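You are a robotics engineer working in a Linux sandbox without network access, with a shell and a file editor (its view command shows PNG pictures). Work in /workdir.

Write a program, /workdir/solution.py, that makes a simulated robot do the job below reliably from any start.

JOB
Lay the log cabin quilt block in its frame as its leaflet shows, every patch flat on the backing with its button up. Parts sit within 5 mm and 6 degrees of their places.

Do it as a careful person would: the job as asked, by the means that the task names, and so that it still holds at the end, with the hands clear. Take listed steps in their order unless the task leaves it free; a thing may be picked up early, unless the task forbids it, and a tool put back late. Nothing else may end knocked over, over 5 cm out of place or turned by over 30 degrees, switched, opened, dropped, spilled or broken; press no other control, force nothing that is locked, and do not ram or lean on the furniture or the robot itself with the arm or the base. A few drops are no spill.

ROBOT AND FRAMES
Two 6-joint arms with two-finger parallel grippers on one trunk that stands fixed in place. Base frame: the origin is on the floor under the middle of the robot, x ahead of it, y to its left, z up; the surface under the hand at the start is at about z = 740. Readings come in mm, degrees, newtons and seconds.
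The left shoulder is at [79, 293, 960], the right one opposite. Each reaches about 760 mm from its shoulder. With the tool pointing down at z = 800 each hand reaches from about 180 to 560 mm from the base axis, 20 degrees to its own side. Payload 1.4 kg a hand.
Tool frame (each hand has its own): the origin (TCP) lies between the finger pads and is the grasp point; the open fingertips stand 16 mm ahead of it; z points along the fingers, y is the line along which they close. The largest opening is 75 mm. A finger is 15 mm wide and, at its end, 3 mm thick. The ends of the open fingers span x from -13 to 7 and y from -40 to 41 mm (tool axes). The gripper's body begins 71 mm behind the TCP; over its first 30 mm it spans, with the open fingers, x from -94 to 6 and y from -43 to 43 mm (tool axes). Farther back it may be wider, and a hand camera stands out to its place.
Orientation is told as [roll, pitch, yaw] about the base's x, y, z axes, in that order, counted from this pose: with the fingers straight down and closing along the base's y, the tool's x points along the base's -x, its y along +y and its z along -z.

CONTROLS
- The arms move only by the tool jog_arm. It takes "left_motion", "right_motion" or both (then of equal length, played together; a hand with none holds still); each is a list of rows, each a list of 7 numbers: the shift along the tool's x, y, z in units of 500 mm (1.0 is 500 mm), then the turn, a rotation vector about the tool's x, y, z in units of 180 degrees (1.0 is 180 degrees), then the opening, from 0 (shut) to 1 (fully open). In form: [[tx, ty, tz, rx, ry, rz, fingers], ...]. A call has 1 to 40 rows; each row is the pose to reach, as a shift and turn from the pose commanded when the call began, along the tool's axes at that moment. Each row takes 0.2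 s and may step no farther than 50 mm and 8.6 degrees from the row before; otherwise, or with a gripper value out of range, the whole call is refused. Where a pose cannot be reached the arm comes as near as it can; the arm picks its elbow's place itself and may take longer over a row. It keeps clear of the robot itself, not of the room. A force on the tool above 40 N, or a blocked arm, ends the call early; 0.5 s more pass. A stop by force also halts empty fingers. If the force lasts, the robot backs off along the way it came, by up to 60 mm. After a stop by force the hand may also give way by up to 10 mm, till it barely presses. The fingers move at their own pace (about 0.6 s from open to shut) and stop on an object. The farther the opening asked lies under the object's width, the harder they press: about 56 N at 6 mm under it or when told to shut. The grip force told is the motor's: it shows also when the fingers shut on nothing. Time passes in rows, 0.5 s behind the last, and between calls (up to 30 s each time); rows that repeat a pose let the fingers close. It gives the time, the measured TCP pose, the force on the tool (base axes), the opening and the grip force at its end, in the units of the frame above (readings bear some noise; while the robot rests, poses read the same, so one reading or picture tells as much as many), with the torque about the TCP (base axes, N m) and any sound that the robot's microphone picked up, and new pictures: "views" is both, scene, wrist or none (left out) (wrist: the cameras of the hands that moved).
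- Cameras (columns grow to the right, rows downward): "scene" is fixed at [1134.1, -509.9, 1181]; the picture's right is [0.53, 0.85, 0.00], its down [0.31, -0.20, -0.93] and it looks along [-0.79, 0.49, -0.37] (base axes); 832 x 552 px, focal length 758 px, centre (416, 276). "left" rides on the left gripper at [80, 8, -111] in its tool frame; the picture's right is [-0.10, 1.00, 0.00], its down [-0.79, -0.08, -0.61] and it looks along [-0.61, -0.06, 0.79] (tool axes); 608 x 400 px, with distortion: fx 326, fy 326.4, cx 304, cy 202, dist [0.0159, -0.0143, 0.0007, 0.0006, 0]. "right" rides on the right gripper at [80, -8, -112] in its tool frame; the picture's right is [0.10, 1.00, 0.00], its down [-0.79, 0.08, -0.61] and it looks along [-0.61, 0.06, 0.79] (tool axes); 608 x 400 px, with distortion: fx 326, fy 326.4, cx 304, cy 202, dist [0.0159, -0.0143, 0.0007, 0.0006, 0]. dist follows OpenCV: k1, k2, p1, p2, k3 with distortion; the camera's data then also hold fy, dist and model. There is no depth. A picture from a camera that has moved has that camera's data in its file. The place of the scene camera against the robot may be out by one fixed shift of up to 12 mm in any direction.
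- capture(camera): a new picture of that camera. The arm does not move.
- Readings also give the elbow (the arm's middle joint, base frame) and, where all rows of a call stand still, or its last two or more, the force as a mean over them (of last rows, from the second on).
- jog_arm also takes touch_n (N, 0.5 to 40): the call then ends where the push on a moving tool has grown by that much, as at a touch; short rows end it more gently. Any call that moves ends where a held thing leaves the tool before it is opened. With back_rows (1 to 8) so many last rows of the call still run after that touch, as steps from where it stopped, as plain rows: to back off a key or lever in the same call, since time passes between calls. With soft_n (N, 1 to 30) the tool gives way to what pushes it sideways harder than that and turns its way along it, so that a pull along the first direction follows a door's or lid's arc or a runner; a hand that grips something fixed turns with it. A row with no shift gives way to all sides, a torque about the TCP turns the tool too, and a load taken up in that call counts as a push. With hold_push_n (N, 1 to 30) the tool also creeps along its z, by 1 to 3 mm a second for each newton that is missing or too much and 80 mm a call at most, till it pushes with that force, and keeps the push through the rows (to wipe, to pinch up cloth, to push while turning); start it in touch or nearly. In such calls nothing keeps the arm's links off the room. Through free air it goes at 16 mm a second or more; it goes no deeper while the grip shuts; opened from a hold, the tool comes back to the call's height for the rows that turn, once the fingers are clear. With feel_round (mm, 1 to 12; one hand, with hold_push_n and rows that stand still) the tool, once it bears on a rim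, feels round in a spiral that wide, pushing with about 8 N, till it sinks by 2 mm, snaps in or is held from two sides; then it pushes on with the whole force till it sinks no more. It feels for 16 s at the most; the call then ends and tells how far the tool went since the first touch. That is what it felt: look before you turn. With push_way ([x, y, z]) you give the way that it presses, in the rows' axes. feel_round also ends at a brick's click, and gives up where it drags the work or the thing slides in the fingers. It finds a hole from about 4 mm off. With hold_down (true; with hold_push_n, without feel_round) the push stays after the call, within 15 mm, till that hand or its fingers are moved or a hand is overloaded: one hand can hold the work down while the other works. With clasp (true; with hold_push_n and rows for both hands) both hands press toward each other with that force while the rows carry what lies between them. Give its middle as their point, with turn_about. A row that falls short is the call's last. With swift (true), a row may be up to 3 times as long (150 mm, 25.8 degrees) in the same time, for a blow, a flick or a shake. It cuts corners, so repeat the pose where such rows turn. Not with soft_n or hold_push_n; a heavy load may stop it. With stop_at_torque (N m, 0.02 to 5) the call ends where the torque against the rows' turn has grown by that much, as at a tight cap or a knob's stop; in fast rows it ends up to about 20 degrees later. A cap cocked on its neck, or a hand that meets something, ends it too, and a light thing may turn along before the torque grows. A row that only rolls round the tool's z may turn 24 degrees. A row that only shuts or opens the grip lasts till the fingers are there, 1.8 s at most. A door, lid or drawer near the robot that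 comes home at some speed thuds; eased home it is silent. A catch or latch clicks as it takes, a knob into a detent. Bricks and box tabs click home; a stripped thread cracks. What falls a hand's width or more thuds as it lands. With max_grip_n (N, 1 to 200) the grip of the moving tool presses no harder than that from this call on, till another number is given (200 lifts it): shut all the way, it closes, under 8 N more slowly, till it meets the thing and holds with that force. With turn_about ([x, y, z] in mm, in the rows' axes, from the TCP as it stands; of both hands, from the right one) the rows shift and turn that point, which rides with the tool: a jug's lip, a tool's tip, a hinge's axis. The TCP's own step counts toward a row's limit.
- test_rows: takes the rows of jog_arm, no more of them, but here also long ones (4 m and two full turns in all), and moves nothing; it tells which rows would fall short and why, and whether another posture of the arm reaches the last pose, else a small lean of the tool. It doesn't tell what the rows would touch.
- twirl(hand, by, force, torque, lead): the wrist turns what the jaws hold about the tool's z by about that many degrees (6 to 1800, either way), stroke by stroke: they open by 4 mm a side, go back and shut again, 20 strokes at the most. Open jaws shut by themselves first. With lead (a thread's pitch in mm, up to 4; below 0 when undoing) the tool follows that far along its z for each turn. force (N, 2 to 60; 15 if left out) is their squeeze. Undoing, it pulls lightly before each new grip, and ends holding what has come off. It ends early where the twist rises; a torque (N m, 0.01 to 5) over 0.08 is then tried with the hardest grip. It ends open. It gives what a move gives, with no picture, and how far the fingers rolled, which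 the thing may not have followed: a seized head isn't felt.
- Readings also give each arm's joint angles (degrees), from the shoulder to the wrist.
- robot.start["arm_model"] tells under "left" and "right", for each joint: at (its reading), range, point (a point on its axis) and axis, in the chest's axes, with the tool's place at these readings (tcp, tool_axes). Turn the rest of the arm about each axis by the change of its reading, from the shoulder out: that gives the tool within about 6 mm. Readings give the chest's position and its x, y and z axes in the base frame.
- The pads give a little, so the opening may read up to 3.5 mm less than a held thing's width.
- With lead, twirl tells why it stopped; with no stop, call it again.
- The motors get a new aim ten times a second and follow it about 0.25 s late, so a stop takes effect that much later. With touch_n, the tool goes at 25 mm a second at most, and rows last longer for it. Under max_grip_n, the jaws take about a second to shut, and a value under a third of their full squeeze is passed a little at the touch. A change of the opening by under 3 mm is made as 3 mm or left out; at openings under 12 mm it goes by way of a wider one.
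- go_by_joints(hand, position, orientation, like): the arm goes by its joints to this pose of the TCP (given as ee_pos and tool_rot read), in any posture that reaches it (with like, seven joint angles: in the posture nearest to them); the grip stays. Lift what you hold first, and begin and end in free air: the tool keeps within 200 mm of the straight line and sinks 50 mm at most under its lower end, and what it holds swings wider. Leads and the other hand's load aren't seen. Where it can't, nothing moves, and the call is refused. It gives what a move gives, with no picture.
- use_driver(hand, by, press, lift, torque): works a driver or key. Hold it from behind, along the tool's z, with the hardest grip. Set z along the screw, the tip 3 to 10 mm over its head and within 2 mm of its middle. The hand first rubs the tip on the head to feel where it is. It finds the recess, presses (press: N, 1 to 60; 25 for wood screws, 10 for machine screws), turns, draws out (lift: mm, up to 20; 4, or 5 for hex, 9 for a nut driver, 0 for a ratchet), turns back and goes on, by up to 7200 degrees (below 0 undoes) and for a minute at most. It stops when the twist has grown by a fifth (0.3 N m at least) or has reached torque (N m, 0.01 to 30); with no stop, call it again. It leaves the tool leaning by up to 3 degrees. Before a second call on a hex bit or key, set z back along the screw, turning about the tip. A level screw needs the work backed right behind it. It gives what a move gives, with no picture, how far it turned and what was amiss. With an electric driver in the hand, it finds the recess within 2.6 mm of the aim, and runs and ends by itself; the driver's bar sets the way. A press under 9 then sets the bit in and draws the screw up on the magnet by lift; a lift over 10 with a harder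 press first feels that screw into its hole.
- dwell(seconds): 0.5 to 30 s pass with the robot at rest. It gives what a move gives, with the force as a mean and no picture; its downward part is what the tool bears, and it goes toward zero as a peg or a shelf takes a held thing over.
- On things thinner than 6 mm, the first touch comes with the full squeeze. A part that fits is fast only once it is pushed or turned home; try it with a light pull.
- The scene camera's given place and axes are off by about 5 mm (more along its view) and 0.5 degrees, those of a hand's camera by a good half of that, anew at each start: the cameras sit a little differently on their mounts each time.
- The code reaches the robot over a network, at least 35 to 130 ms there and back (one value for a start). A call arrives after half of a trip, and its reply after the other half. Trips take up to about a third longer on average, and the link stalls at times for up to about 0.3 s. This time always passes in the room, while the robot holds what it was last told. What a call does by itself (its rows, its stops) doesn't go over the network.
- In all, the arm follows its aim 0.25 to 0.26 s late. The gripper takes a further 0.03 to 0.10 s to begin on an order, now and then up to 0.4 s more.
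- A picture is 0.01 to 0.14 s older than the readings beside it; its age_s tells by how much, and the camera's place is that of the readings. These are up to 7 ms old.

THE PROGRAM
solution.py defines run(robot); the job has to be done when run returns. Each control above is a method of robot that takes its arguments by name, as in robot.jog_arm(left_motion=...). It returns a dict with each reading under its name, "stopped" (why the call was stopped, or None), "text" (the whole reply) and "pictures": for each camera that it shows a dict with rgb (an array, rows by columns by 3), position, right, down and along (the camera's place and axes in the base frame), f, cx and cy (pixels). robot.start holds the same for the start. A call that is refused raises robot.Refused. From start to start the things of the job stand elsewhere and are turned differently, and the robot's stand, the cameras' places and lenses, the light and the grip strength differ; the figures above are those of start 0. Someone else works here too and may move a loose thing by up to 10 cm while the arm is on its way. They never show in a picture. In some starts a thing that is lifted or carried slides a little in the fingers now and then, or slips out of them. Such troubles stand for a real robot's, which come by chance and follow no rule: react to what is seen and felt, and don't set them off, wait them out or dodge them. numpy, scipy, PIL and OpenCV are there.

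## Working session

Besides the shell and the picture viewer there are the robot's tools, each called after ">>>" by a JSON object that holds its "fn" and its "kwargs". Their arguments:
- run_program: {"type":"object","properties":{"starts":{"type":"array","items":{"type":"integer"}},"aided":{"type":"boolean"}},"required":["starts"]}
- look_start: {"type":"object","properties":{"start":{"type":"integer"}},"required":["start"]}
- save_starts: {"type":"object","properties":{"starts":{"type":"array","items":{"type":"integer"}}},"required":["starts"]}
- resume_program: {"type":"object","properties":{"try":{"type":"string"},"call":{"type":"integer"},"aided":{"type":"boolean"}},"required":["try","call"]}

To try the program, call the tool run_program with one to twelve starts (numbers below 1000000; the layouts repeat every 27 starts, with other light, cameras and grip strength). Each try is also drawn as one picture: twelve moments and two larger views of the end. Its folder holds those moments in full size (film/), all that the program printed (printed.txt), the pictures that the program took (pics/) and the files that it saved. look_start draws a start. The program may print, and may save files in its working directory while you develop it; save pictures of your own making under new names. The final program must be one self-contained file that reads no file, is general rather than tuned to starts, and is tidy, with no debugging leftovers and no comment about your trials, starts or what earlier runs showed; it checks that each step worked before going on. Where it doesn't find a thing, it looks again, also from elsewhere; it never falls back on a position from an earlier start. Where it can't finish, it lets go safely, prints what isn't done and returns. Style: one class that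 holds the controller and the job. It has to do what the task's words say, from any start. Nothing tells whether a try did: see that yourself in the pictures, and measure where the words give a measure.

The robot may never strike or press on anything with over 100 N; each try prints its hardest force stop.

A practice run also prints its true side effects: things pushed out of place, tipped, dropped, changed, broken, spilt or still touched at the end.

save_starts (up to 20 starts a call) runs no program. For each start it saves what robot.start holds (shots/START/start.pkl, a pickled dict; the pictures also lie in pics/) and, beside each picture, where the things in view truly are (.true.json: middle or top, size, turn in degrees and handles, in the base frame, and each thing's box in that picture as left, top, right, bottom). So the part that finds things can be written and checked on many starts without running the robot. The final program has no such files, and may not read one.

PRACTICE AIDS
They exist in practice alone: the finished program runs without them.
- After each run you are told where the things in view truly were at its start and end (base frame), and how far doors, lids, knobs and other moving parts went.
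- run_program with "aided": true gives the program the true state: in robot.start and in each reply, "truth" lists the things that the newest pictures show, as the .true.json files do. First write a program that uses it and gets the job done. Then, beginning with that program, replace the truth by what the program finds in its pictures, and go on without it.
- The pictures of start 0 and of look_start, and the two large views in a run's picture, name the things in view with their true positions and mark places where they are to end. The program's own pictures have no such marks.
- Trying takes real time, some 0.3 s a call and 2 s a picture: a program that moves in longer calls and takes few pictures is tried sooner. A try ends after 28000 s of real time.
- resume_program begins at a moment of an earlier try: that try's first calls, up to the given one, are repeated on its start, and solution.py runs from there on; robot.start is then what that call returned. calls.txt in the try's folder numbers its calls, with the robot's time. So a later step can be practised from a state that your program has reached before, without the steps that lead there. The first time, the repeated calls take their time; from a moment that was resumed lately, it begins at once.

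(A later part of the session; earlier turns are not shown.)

>>> {"fn": "run_program", "kwargs": {"starts": [5035,5036,5037,5038,5039,5040,5041,5042,5043,5044,5045,5046]}}

```text
start 5035: the program ran to its end; ended at 606 s after 256 calls; force stops 0; side effects: none; picture: runs/043_start5035/film.png
truly, at the start (base frame, mm): quilt block frame middle [665.0, -5.0, 749.0], turned -15.0 degrees; square patch middle [503.0, -195.0, 753.0], turned 141.0 degrees; square patch middle [419.0, -100.0, 753.0], turned 65.0 degrees; strip patch middle [636.0, -190.0, 753.0], turned 116.0 degrees; strip patch middle [338.0, 173.0, 753.0], turned -174.0 degrees; strip patch middle [289.0, -9.0, 753.0], turned 167.0 degrees; strip patch middle [284.0, -178.0, 753.0], turned 59.0 degrees; strip patch middle [270.0, 206.0, 753.0], turned -176.0 degrees; strip patch middle [417.0, 18.0, 753.0], turned -31.0 degrees; strip patch middle [502.0, -10.0, 753.0], turned 5.0 degrees; quilt block leaflet middle [594.0, 271.0, 873.0], turned -1.0 degrees
truly, at the end (base frame, mm): quilt block frame middle [489.0, -250.0, 749.0], turned -15.0 degrees; square patch middle [490.0, -250.0, 761.0], turned 75.0 degrees; square patch middle [461.0, -242.0, 761.0], turned 165.0 degrees; strip patch middle [483.0, -218.0, 761.0], turned -105.0 degrees; strip patch middle [522.0, -243.0, 761.0], turned 165.0 degrees; strip patch middle [482.0, -279.0, 761.0], turned -105.0 degrees; strip patch middle [432.0, -234.0, 761.0], turned -15.0 degrees; strip patch middle [490.0, -188.0, 761.0], turned 75.0 degrees; strip patch middle [551.0, -251.0, 761.0], turned -15.0 degrees; strip patch middle [474.0, -307.0, 761.0], turned 75.0 degrees; quilt block leaflet middle [594.0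, 271.0, 873.0], turned -1.0 degrees
The block is laid.

start 5036: the program ran to its end; ended at 647 s after 292 calls; force stops 0; side effects: none; picture: runs/043_start5036/film.png
truly, at the start (base frame, mm): quilt block frame middle [747.0, -150.0, 749.0], turned -63.0 degrees; square patch middle [531.0, -172.0, 753.0], turned -15.0 degrees; square patch middle [423.0, -121.0, 753.0], turned -49.0 degrees; strip patch middle [309.0, -32.0, 753.0], turned -104.0 degrees; strip patch middle [495.0, -265.0, 753.0], turned -21.0 degrees; strip patch middle [399.0, -29.0, 753.0], turned -4.0 degrees; strip patch middle [365.0, -250.0, 753.0], turned -27.0 degrees; strip patch middle [625.0, -349.0, 753.0], turned 82.0 degrees; strip patch middle [513.0, -76.0, 753.0], turned -6.0 degrees; strip patch middle [574.0, -45.0, 753.0], turned -2.0 degrees; quilt block leaflet middle [657.0, 158.0, 873.0], turned 3.0 degrees
truly, at the end (base frame, mm): quilt block frame middle [437.0, -282.0, 749.0], turned -62.0 degrees; square patch middle [437.0, -282.0, 761.0], turned -62.0 degrees; square patch middle [423.0, -256.0, 761.0], turned 28.0 degrees; strip patch middle [456.0, -255.0, 761.0], turned -152.0 degrees; strip patch middle [464.0, -301.0, 761.0], turned -62.0 degrees; strip patch middle [411.0, -295.0, 761.0], turned 28.0 degrees; strip patch middle [409.0, -229.0, 761.0], turned -62.0 degrees; strip patch middle [483.0, -240.0, 761.0], turned 28.0 degrees; strip patch middle [479.0, -327.0, 761.0], turned -61.0 degrees; strip patch middle [385.0, -310.0, 761.0], turned -151.0 degrees; quilt block leaflet middle [657.0, 158.0, 873.0], turned 3.0 degrees
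Trying again: the frame is out of this grip's reach.
The block is laid.

start 5037: the program ran to its end; ended at 750 s after 286 calls; force stops 0; side effects: none; picture: runs/043_start5037/film.png
truly, at the start (base frame, mm): quilt block frame middle [578.0, -105.0, 749.0], turned 99.0 degrees; square patch middle [547.0, 31.0, 753.0], turned 164.0 degrees; square patch middle [465.0, 105.0, 753.0], turned 123.0 degrees; strip patch middle [180.0, 152.0, 753.0], turned -123.0 degrees; strip patch middle [284.0, -123.0, 753.0], turned 162.0 degrees; strip patch middle [199.0, 23.0, 753.0], turned -137.0 degrees; strip patch middle [370.0, -99.0, 753.0], turned 26.0 degrees; strip patch middle [294.0, -14.0, 753.0], turned 1.0 degrees; strip patch middle [343.0, 64.0, 753.0], turned 1.0 degrees; strip patch middle [339.0, -208.0, 753.0], turned -83.0 degrees; quilt block leaflet middle [491.0, 270.0, 873.0], turned 1.0 degrees
truly, at the end (base frame, mm): quilt block frame middle [519.0, -243.0, 749.0], turned 98.0 degrees; square patch middle [520.0, -243.0, 761.0], turned -82.0 degrees; square patch middle [513.0, -211.0, 761.0], turned -172.0 degrees; strip patch middle [174.0, 243.0, 753.0], turned -110.0 degrees; strip patch middle [284.0, -123.0, 753.0], turned 162.0 degrees; strip patch middle [199.0, 23.0, 753.0], turned -137.0 degrees; strip patch middle [370.0, -99.0, 753.0], turned 26.0 degrees; strip patch middle [294.0, -14.0, 753.0], turned 1.0 degrees; strip patch middle [343.0, 64.0, 753.0], turned 1.0 degrees; strip patch middle [339.0, -208.0, 753.0], turned -83.0 degrees; quilt block leaflet middle [491.0, 270.0, 873.0], turned 1.0 degrees
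Trying again: the fingers missed the white patch.
Trying again: there is no way to move the white patch aside.
Trying again: there is no way to move the white patch aside.
Trying again: there is no way to move the white patch aside.
Trying again: there is no way to move the white patch aside.
Trying again: there is no way to move the white patch aside.
Trying again: there is no way to move the white patch aside.
Not done: there is no way to move the white patch aside. Not in place when last seen: white patch, teal patch, blue patch, pink patch, cream patch, green patch, purple patch.

start 5038: the program ran to its end; ended at 655 s after 271 calls; force stops 0; side effects: none; picture: runs/043_start5038/film.png
truly, at the start (base frame, mm): quilt block frame middle [619.0, 32.0, 749.0], turned -1.0 degrees; square patch middle [541.0, 157.0, 753.0], turned -180.0 degrees; square patch middle [203.0, 79.0, 753.0], turned 6.0 degrees; strip patch middle [264.0, -48.0, 753.0], turned -36.0 degrees; strip patch middle [624.0, -177.0, 753.0], turned 77.0 degrees; strip patch middle [244.0, 178.0, 753.0], turned -162.0 degrees; strip patch middle [437.0, -111.0, 753.0], turned 95.0 degrees; strip patch middle [270.0, -148.0, 753.0], turned -127.0 degrees; strip patch middle [360.0, 152.0, 753.0], turned -122.0 degrees; strip patch middle [418.0, 21.0, 753.0], turned -32.0 degrees; quilt block leaflet middle [560.0, 311.0, 873.0], turned -1.0 degrees
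truly, at the end (base frame, mm): quilt block frame middle [402.0, 19.0, 749.0], turned 11.0 degrees; square patch middle [402.0, 20.0, 761.0], turned -169.0 degrees; square patch middle [396.0, 49.0, 761.0], turned -79.0 degrees; strip patch middle [428.0, 40.0, 761.0], turned -169.0 degrees; strip patch middle [422.0, -7.0, 761.0], turned -79.0 degrees; strip patch middle [373.0, 15.0, 761.0], turned -169.0 degrees; strip patch middle [391.0, 79.0, 761.0], turned 101.0 degrees; strip patch middle [458.0, 46.0, 761.0], turned 11.0 degrees; strip patch middle [428.0, -36.0, 761.0], turned 101.0 degrees; strip patch middle [343.0, 8.0, 761.0], turned 11.0 degrees; quilt block leaflet middle [560.0, 311.0, 873.0], turned -1.0 degrees
Trying again: the green patch was not where expected.
The block is laid.

start 5039: the program ran to its end; ended at 622 s after 264 calls; force stops 0; side effects: none; picture: runs/043_start5039/film.png
truly, at the start (base frame, mm): quilt block frame middle [710.0, -121.0, 749.0], turned 176.0 degrees; square patch middle [415.0, 24.0, 753.0], turned 101.0 degrees; square patch middle [304.0, 56.0, 753.0], turned 118.0 degrees; strip patch middle [369.0, -190.0, 753.0], turned -96.0 degrees; strip patch middle [602.0, 63.0, 753.0], turned 81.0 degrees; strip patch middle [476.0, -193.0, 753.0], turned -133.0 degrees; strip patch middle [453.0, -66.0, 753.0], turned 1.0 degrees; strip patch middle [241.0, -55.0, 753.0], turned -9.0 degrees; strip patch middle [410.0, 128.0, 753.0], turned 70.0 degrees; strip patch middle [521.0, 43.0, 753.0], turned 11.0 degrees; quilt block leaflet middle [528.0, 281.0, 873.0], turned -1.0 degrees
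truly, at the end (base frame, mm): quilt block frame middle [504.0, -265.0, 749.0], turned 176.0 degrees; square patch middle [504.0, -264.0, 761.0], turned 85.0 degrees; square patch middle [475.0, -262.0, 761.0], turned 85.0 degrees; strip patch middle [491.0, -234.0, 761.0], turned -95.0 degrees; strip patch middle [535.0, -252.0, 761.0], turned -5.0 degrees; strip patch middle [501.0, -294.0, 761.0], turned -95.0 degrees; strip patch middle [444.0, -259.0, 761.0], turned -5.0 degrees; strip patch middle [493.0, -203.0, 761.0], turned 86.0 degrees; strip patch middle [565.0, -253.0, 761.0], turned -4.0 degrees; strip patch middle [499.0, -324.0, 761.0], turned 86.0 degrees; quilt block leaflet middle [528.0, 281.0, 873.0], turned -1.0 degrees
The block is laid.

start 5040: the program ran to its end; ended at 624 s after 262 calls; force stops 0; side effects: none; picture: runs/043_start5040/film.png
truly, at the start (base frame, mm): quilt block frame middle [691.0, 74.0, 749.0], turned -151.0 degrees; square patch middle [563.0, -188.0, 753.0], turned -11.0 degrees; square patch middle [532.0, -94.0, 753.0], turned -78.0 degrees; strip patch middle [282.0, -147.0, 753.0], turned -36.0 degrees; strip patch middle [321.0, 176.0, 753.0], turned -4.0 degrees; strip patch middle [516.0, 70.0, 753.0], turned -1.0 degrees; strip patch middle [371.0, -191.0, 753.0], turned 157.0 degrees; strip patch middle [428.0, 62.0, 753.0], turned 135.0 degrees; strip patch middle [483.0, 168.0, 753.0], turned -80.0 degrees; strip patch middle [272.0, 144.0, 753.0], turned -1.0 degrees; quilt block leaflet middle [545.0, 324.0, 873.0], turned 0.0 degrees
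truly, at the end (base frame, mm): quilt block frame middle [407.0, 1.0, 749.0], turned -161.0 degrees; square patch middle [407.0, 1.0, 761.0], turned 19.0 degrees; square patch middle [398.0, 29.0, 761.0], turned -71.0 degrees; strip patch middle [430.0, 25.0, 761.0], turned -161.0 degrees; strip patch middle [431.0, -22.0, 761.0], turned -71.0 degrees; strip patch middle [380.0, -8.0, 761.0], turned 19.0 degrees; strip patch middle [388.0, 58.0, 761.0], turned 109.0 degrees; strip patch middle [459.0, 35.0, 761.0], turned 19.0 degrees; strip patch middle [442.0, -50.0, 761.0], turned 109.0 degrees; strip patch middle [351.0, -18.0, 761.0], turned 19.0 degrees; quilt block leaflet middle [545.0, 324.0, 873.0], turned 0.0 degrees
The block is laid.

start 5041: the program ran to its end; ended at 631 s after 265 calls; force stops 0; side effects: none; picture: runs/043_start5041/film.png
truly, at the start (base frame, mm): quilt block frame middle [678.0, 121.0, 749.0], turned -94.0 degrees; square patch middle [285.0, -126.0, 753.0], turned 80.0 degrees; square patch middle [457.0, 60.0, 753.0], turned -176.0 degrees; strip patch middle [339.0, 38.0, 753.0], turned -94.0 degrees; strip patch middle [336.0, 165.0, 753.0], turned -8.0 degrees; strip patch middle [258.0, 257.0, 753.0], turned 1.0 degrees; strip patch middle [259.0, 9.0, 753.0], turned -159.0 degrees; strip patch middle [434.0, -53.0, 753.0], turned -161.0 degrees; strip patch middle [403.0, 156.0, 753.0], turned -18.0 degrees; strip patch middle [584.0, -140.0, 753.0], turned 176.0 degrees; quilt block leaflet middle [557.0, 373.0, 873.0], turned -1.0 degrees
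truly, at the end (base frame, mm): quilt block frame middle [475.0, -192.0, 749.0], turned -92.0 degrees; square patch middle [475.0, -191.0, 761.0], turned 88.0 degrees; square patch middle [445.0, -190.0, 761.0], turned -2.0 degrees; strip patch middle [461.0, -161.0, 761.0], turned -92.0 degrees; strip patch middle [505.0, -178.0, 761.0], turned -2.0 degrees; strip patch middle [474.0, -221.0, 761.0], turned 88.0 degrees; strip patch middle [415.0, -188.0, 761.0], turned 178.0 degrees; strip patch middle [462.0, -131.0, 761.0], turned -92.0 degrees; strip patch middle [535.0, -178.0, 761.0], turned -2.0 degrees; strip patch middle [472.0, -251.0, 761.0], turned 88.0 degrees; quilt block leaflet middle [557.0, 373.0, 873.0], turned -1.0 degrees
The block is laid.

start 5042: the program ran to its end; ended at 689 s after 298 calls; force stops 0; side effects: none; picture: runs/043_start5042/film.png
truly, at the start (base frame, mm): quilt block frame middle [691.0, -58.0, 749.0], turned 84.0 degrees; square patch middle [303.0, -232.0, 753.0], turned 60.0 degrees; square patch middle [251.0, 183.0, 753.0], turned -45.0 degrees; strip patch middle [358.0, -96.0, 753.0], turned -79.0 degrees; strip patch middle [353.0, 77.0, 753.0], turned -103.0 degrees; strip patch middle [489.0, 38.0, 753.0], turned -30.0 degrees; strip patch middle [512.0, -85.0, 753.0], turned 3.0 degrees; strip patch middle [490.0, -222.0, 753.0], turned 165.0 degrees; strip patch middle [420.0, 57.0, 753.0], turned -2.0 degrees; strip patch middle [245.0, -9.0, 753.0], turned -5.0 degrees; quilt block leaflet middle [533.0, 277.0, 873.0], turned -1.0 degrees
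truly, at the end (base frame, mm): quilt block frame middle [424.0, -166.0, 749.0], turned 114.0 degrees; square patch middle [424.0, -165.0, 761.0], turned -156.0 degrees; square patch middle [412.0, -138.0, 761.0], turned 114.0 degrees; strip patch middle [445.0, -139.0, 761.0], turned -156.0 degrees; strip patch middle [449.0, -186.0, 761.0], turned -66.0 degrees; strip patch middle [397.0, -176.0, 761.0], turned -156.0 degrees; strip patch middle [400.0, -110.0, 761.0], turned -66.0 degrees; strip patch middle [473.0, -127.0, 761.0], turned -157.0 degrees; strip patch middle [462.0, -214.0, 761.0], turned -66.0 degrees; strip patch middle [370.0, -190.0, 761.0], turned 24.0 degrees; quilt block leaflet middle [533.0, 277.0, 873.0], turned -1.0 degrees
Trying again: the frame was not where expected.
The block is laid.

start 5043: the program ran to its end; ended at 622 s after 262 calls; force stops 0; side effects: none; picture: runs/043_start5043/film.png
truly, at the start (base frame, mm): quilt block frame middle [698.0, -84.0, 749.0], turned 78.0 degrees; square patch middle [597.0, 86.0, 753.0], turned -180.0 degrees; square patch middle [426.0, 112.0, 753.0], turned -102.0 degrees; strip patch middle [494.0, -200.0, 753.0], turned 148.0 degrees; strip patch middle [299.0, -13.0, 753.0], turned 112.0 degrees; strip patch middle [360.0, -130.0, 753.0], turned -67.0 degrees; strip patch middle [436.0, 10.0, 753.0], turned 38.0 degrees; strip patch middle [407.0, -300.0, 753.0], turned 73.0 degrees; strip patch middle [277.0, 144.0, 753.0], turned -26.0 degrees; strip patch middle [520.0, -44.0, 753.0], turned 10.0 degrees; quilt block leaflet middle [545.0, 274.0, 873.0], turned 0.0 degrees
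truly, at the end (base frame, mm): quilt block frame middle [496.0, -180.0, 749.0], turned 78.0 degrees; square patch middle [497.0, -180.0, 761.0], turned 78.0 degrees; square patch middle [468.0, -173.0, 761.0], turned 168.0 degrees; strip patch middle [488.0, -148.0, 761.0], turned 78.0 degrees; strip patch middle [529.0, -171.0, 761.0], turned 168.0 degrees; strip patch middle [490.0, -209.0, 761.0], turned -102.0 degrees; strip patch middle [438.0, -166.0, 761.0], turned -12.0 degrees; strip patch middle [494.0, -118.0, 761.0], turned -103.0 degrees; strip patch middle [558.0, -177.0, 761.0], turned 168.0 degrees; strip patch middle [485.0, -238.0, 761.0], turned 78.0 degrees; quilt block leaflet middle [545.0, 274.0, 873.0], turned 0.0 degrees
The block is laid.

start 5044: the program ran to its end; ended at 659 s after 290 calls; force stops 0; side effects: none; picture: runs/043_start5044/film.png
truly, at the start (base frame, mm): quilt block frame middle [664.0, 56.0, 749.0], turned -76.0 degrees; square patch middle [411.0, -146.0, 753.0], turned 42.0 degrees; square patch middle [389.0, -206.0, 753.0], turned -168.0 degrees; strip patch middle [465.0, -24.0, 753.0], turned 97.0 degrees; strip patch middle [237.0, 41.0, 753.0], turned 59.0 degrees; strip patch middle [582.0, -114.0, 753.0], turned 130.0 degrees; strip patch middle [349.0, 135.0, 753.0], turned -38.0 degrees; strip patch middle [370.0, 6.0, 753.0], turned -22.0 degrees; strip patch middle [443.0, 121.0, 753.0], turned 0.0 degrees; strip patch middle [501.0, 105.0, 753.0], turned 0.0 degrees; quilt block leaflet middle [579.0, 318.0, 873.0], turned 0.0 degrees
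truly, at the end (base frame, mm): quilt block frame middle [420.0, -210.0, 749.0], turned -75.0 degrees; square patch middle [421.0, -209.0, 761.0], turned 15.0 degrees; square patch middle [413.0, -181.0, 761.0], turned -165.0 degrees; strip patch middle [445.0, -187.0, 761.0], turned -165.0 degrees; strip patch middle [443.0, -234.0, 761.0], turned 105.0 degrees; strip patch middle [392.0, -217.0, 761.0], turned -165.0 degrees; strip patch middle [405.0, -151.0, 761.0], turned 105.0 degrees; strip patch middle [474.0, -179.0, 761.0], turned 15.0 degrees; strip patch middle [451.0, -263.0, 761.0], turned -75.0 degrees; strip patch middle [362.0, -225.0, 761.0], turned -165.0 degrees; quilt block leaflet middle [579.0, 318.0, 873.0], turned 0.0 degrees
The block is laid.

start 5045: the program ran to its end; ended at 746 s after 305 calls; force stops 0; side effects: none; picture: runs/043_start5045/film.png
truly, at the start (base frame, mm): quilt block frame middle [397.0, -129.0, 749.0], turned 132.0 degrees; square patch middle [267.0, 60.0, 753.0], turned 173.0 degrees; square patch middle [562.0, -199.0, 753.0], turned -152.0 degrees; strip patch middle [469.0, 232.0, 753.0], turned -160.0 degrees; strip patch middle [580.0, 277.0, 753.0], turned -78.0 degrees; strip patch middle [334.0, 272.0, 753.0], turned 95.0 degrees; strip patch middle [417.0, 47.0, 753.0], turned -90.0 degrees; strip patch middle [596.0, 175.0, 753.0], turned -26.0 degrees; strip patch middle [472.0, 111.0, 753.0], turned 96.0 degrees; strip patch middle [575.0, 54.0, 753.0], turned -93.0 degrees; thread guide bar middle [458.0, -370.0, 746.0], turned -90.0 degrees; cone stand base middle [587.0, -385.0, 748.0], turned -90.0 degrees
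truly, at the end (base frame, mm): quilt block frame middle [397.0, -129.0, 749.0], turned 132.0 degrees; square patch middle [397.0, -128.0, 761.0], turned 132.0 degrees; square patch middle [377.0, -106.0, 761.0], turned 42.0 degrees; strip patch middle [409.0, -97.0, 761.0], turned -138.0 degrees; strip patch middle [427.0, -140.0, 761.0], turned -48.0 degrees; strip patch middle [374.0, -148.0, 761.0], turned -138.0 degrees; strip patch middle [357.0, -83.0, 761.0], turned -48.0 degrees; strip patch middle [431.0, -77.0, 761.0], turned -138.0 degrees; strip patch middle [448.0, -163.0, 761.0], turned -48.0 degrees; strip patch middle [352.0, -168.0, 761.0], turned -138.0 degrees; thread guide bar middle [458.0, -370.0, 746.0], turned -90.0 degrees; spool pin middle [490.0, -550.0, 796.0], turned -90.0 degrees; mast thumb nut middle [445.0, -495.0, 747.0], turned -90.0 degrees; spool pin middle [535.0, -550.0, 796.0], turned -90.0 degrees; cone stand base middle [587.0, -385.0, 748.0], turned -90.0 degrees; spool pin middle [580.0, -550.0, 796.0], turned -90.0 degrees
The block is laid.

start 5046: the program ran to its end; ended at 729 s after 305 calls; force stops 0; side effects: none; picture: runs/043_start5046/film.png
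truly, at the start (base frame, mm): quilt block frame middle [652.0, 3.0, 749.0], turned 7.0 degrees; square patch middle [627.0, -139.0, 753.0], turned -11.0 degrees; square patch middle [260.0, 105.0, 753.0], turned 33.0 degrees; strip patch middle [343.0, -70.0, 753.0], turned -84.0 degrees; strip patch middle [265.0, -25.0, 753.0], turned 13.0 degrees; strip patch middle [416.0, -207.0, 753.0], turned -163.0 degrees; strip patch middle [548.0, -184.0, 753.0], turned -91.0 degrees; strip patch middle [410.0, -75.0, 753.0], turned -180.0 degrees; strip patch middle [416.0, 67.0, 753.0], turned 10.0 degrees; strip patch middle [514.0, 26.0, 753.0], turned 5.0 degrees; quilt block leaflet middle [568.0, 258.0, 873.0], turned -3.0 degrees
truly, at the end (base frame, mm): quilt block frame middle [378.0, -277.0, 749.0], turned 5.0 degrees; square patch middle [378.0, -276.0, 761.0], turned 95.0 degrees; square patch middle [375.0, -246.0, 761.0], turned 95.0 degrees; strip patch middle [406.0, -259.0, 761.0], turned -175.0 degrees; strip patch middle [395.0, -304.0, 761.0], turned -85.0 degrees; strip patch middle [348.0, -279.0, 761.0], turned -175.0 degrees; strip patch middle [374.0, -217.0, 761.0], turned -85.0 degrees; strip patch middle [436.0, -256.0, 761.0], turned -175.0 degrees; strip patch middle [398.0, -335.0, 761.0], turned -85.0 degrees; strip patch middle [318.0, -282.0, 761.0], turned -175.0 degrees; quilt block leaflet middle [568.0, 258.0, 873.0], turned -3.0 degrees
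Trying again: the pink patch is out of this grip's reach.
The block is laid.
```

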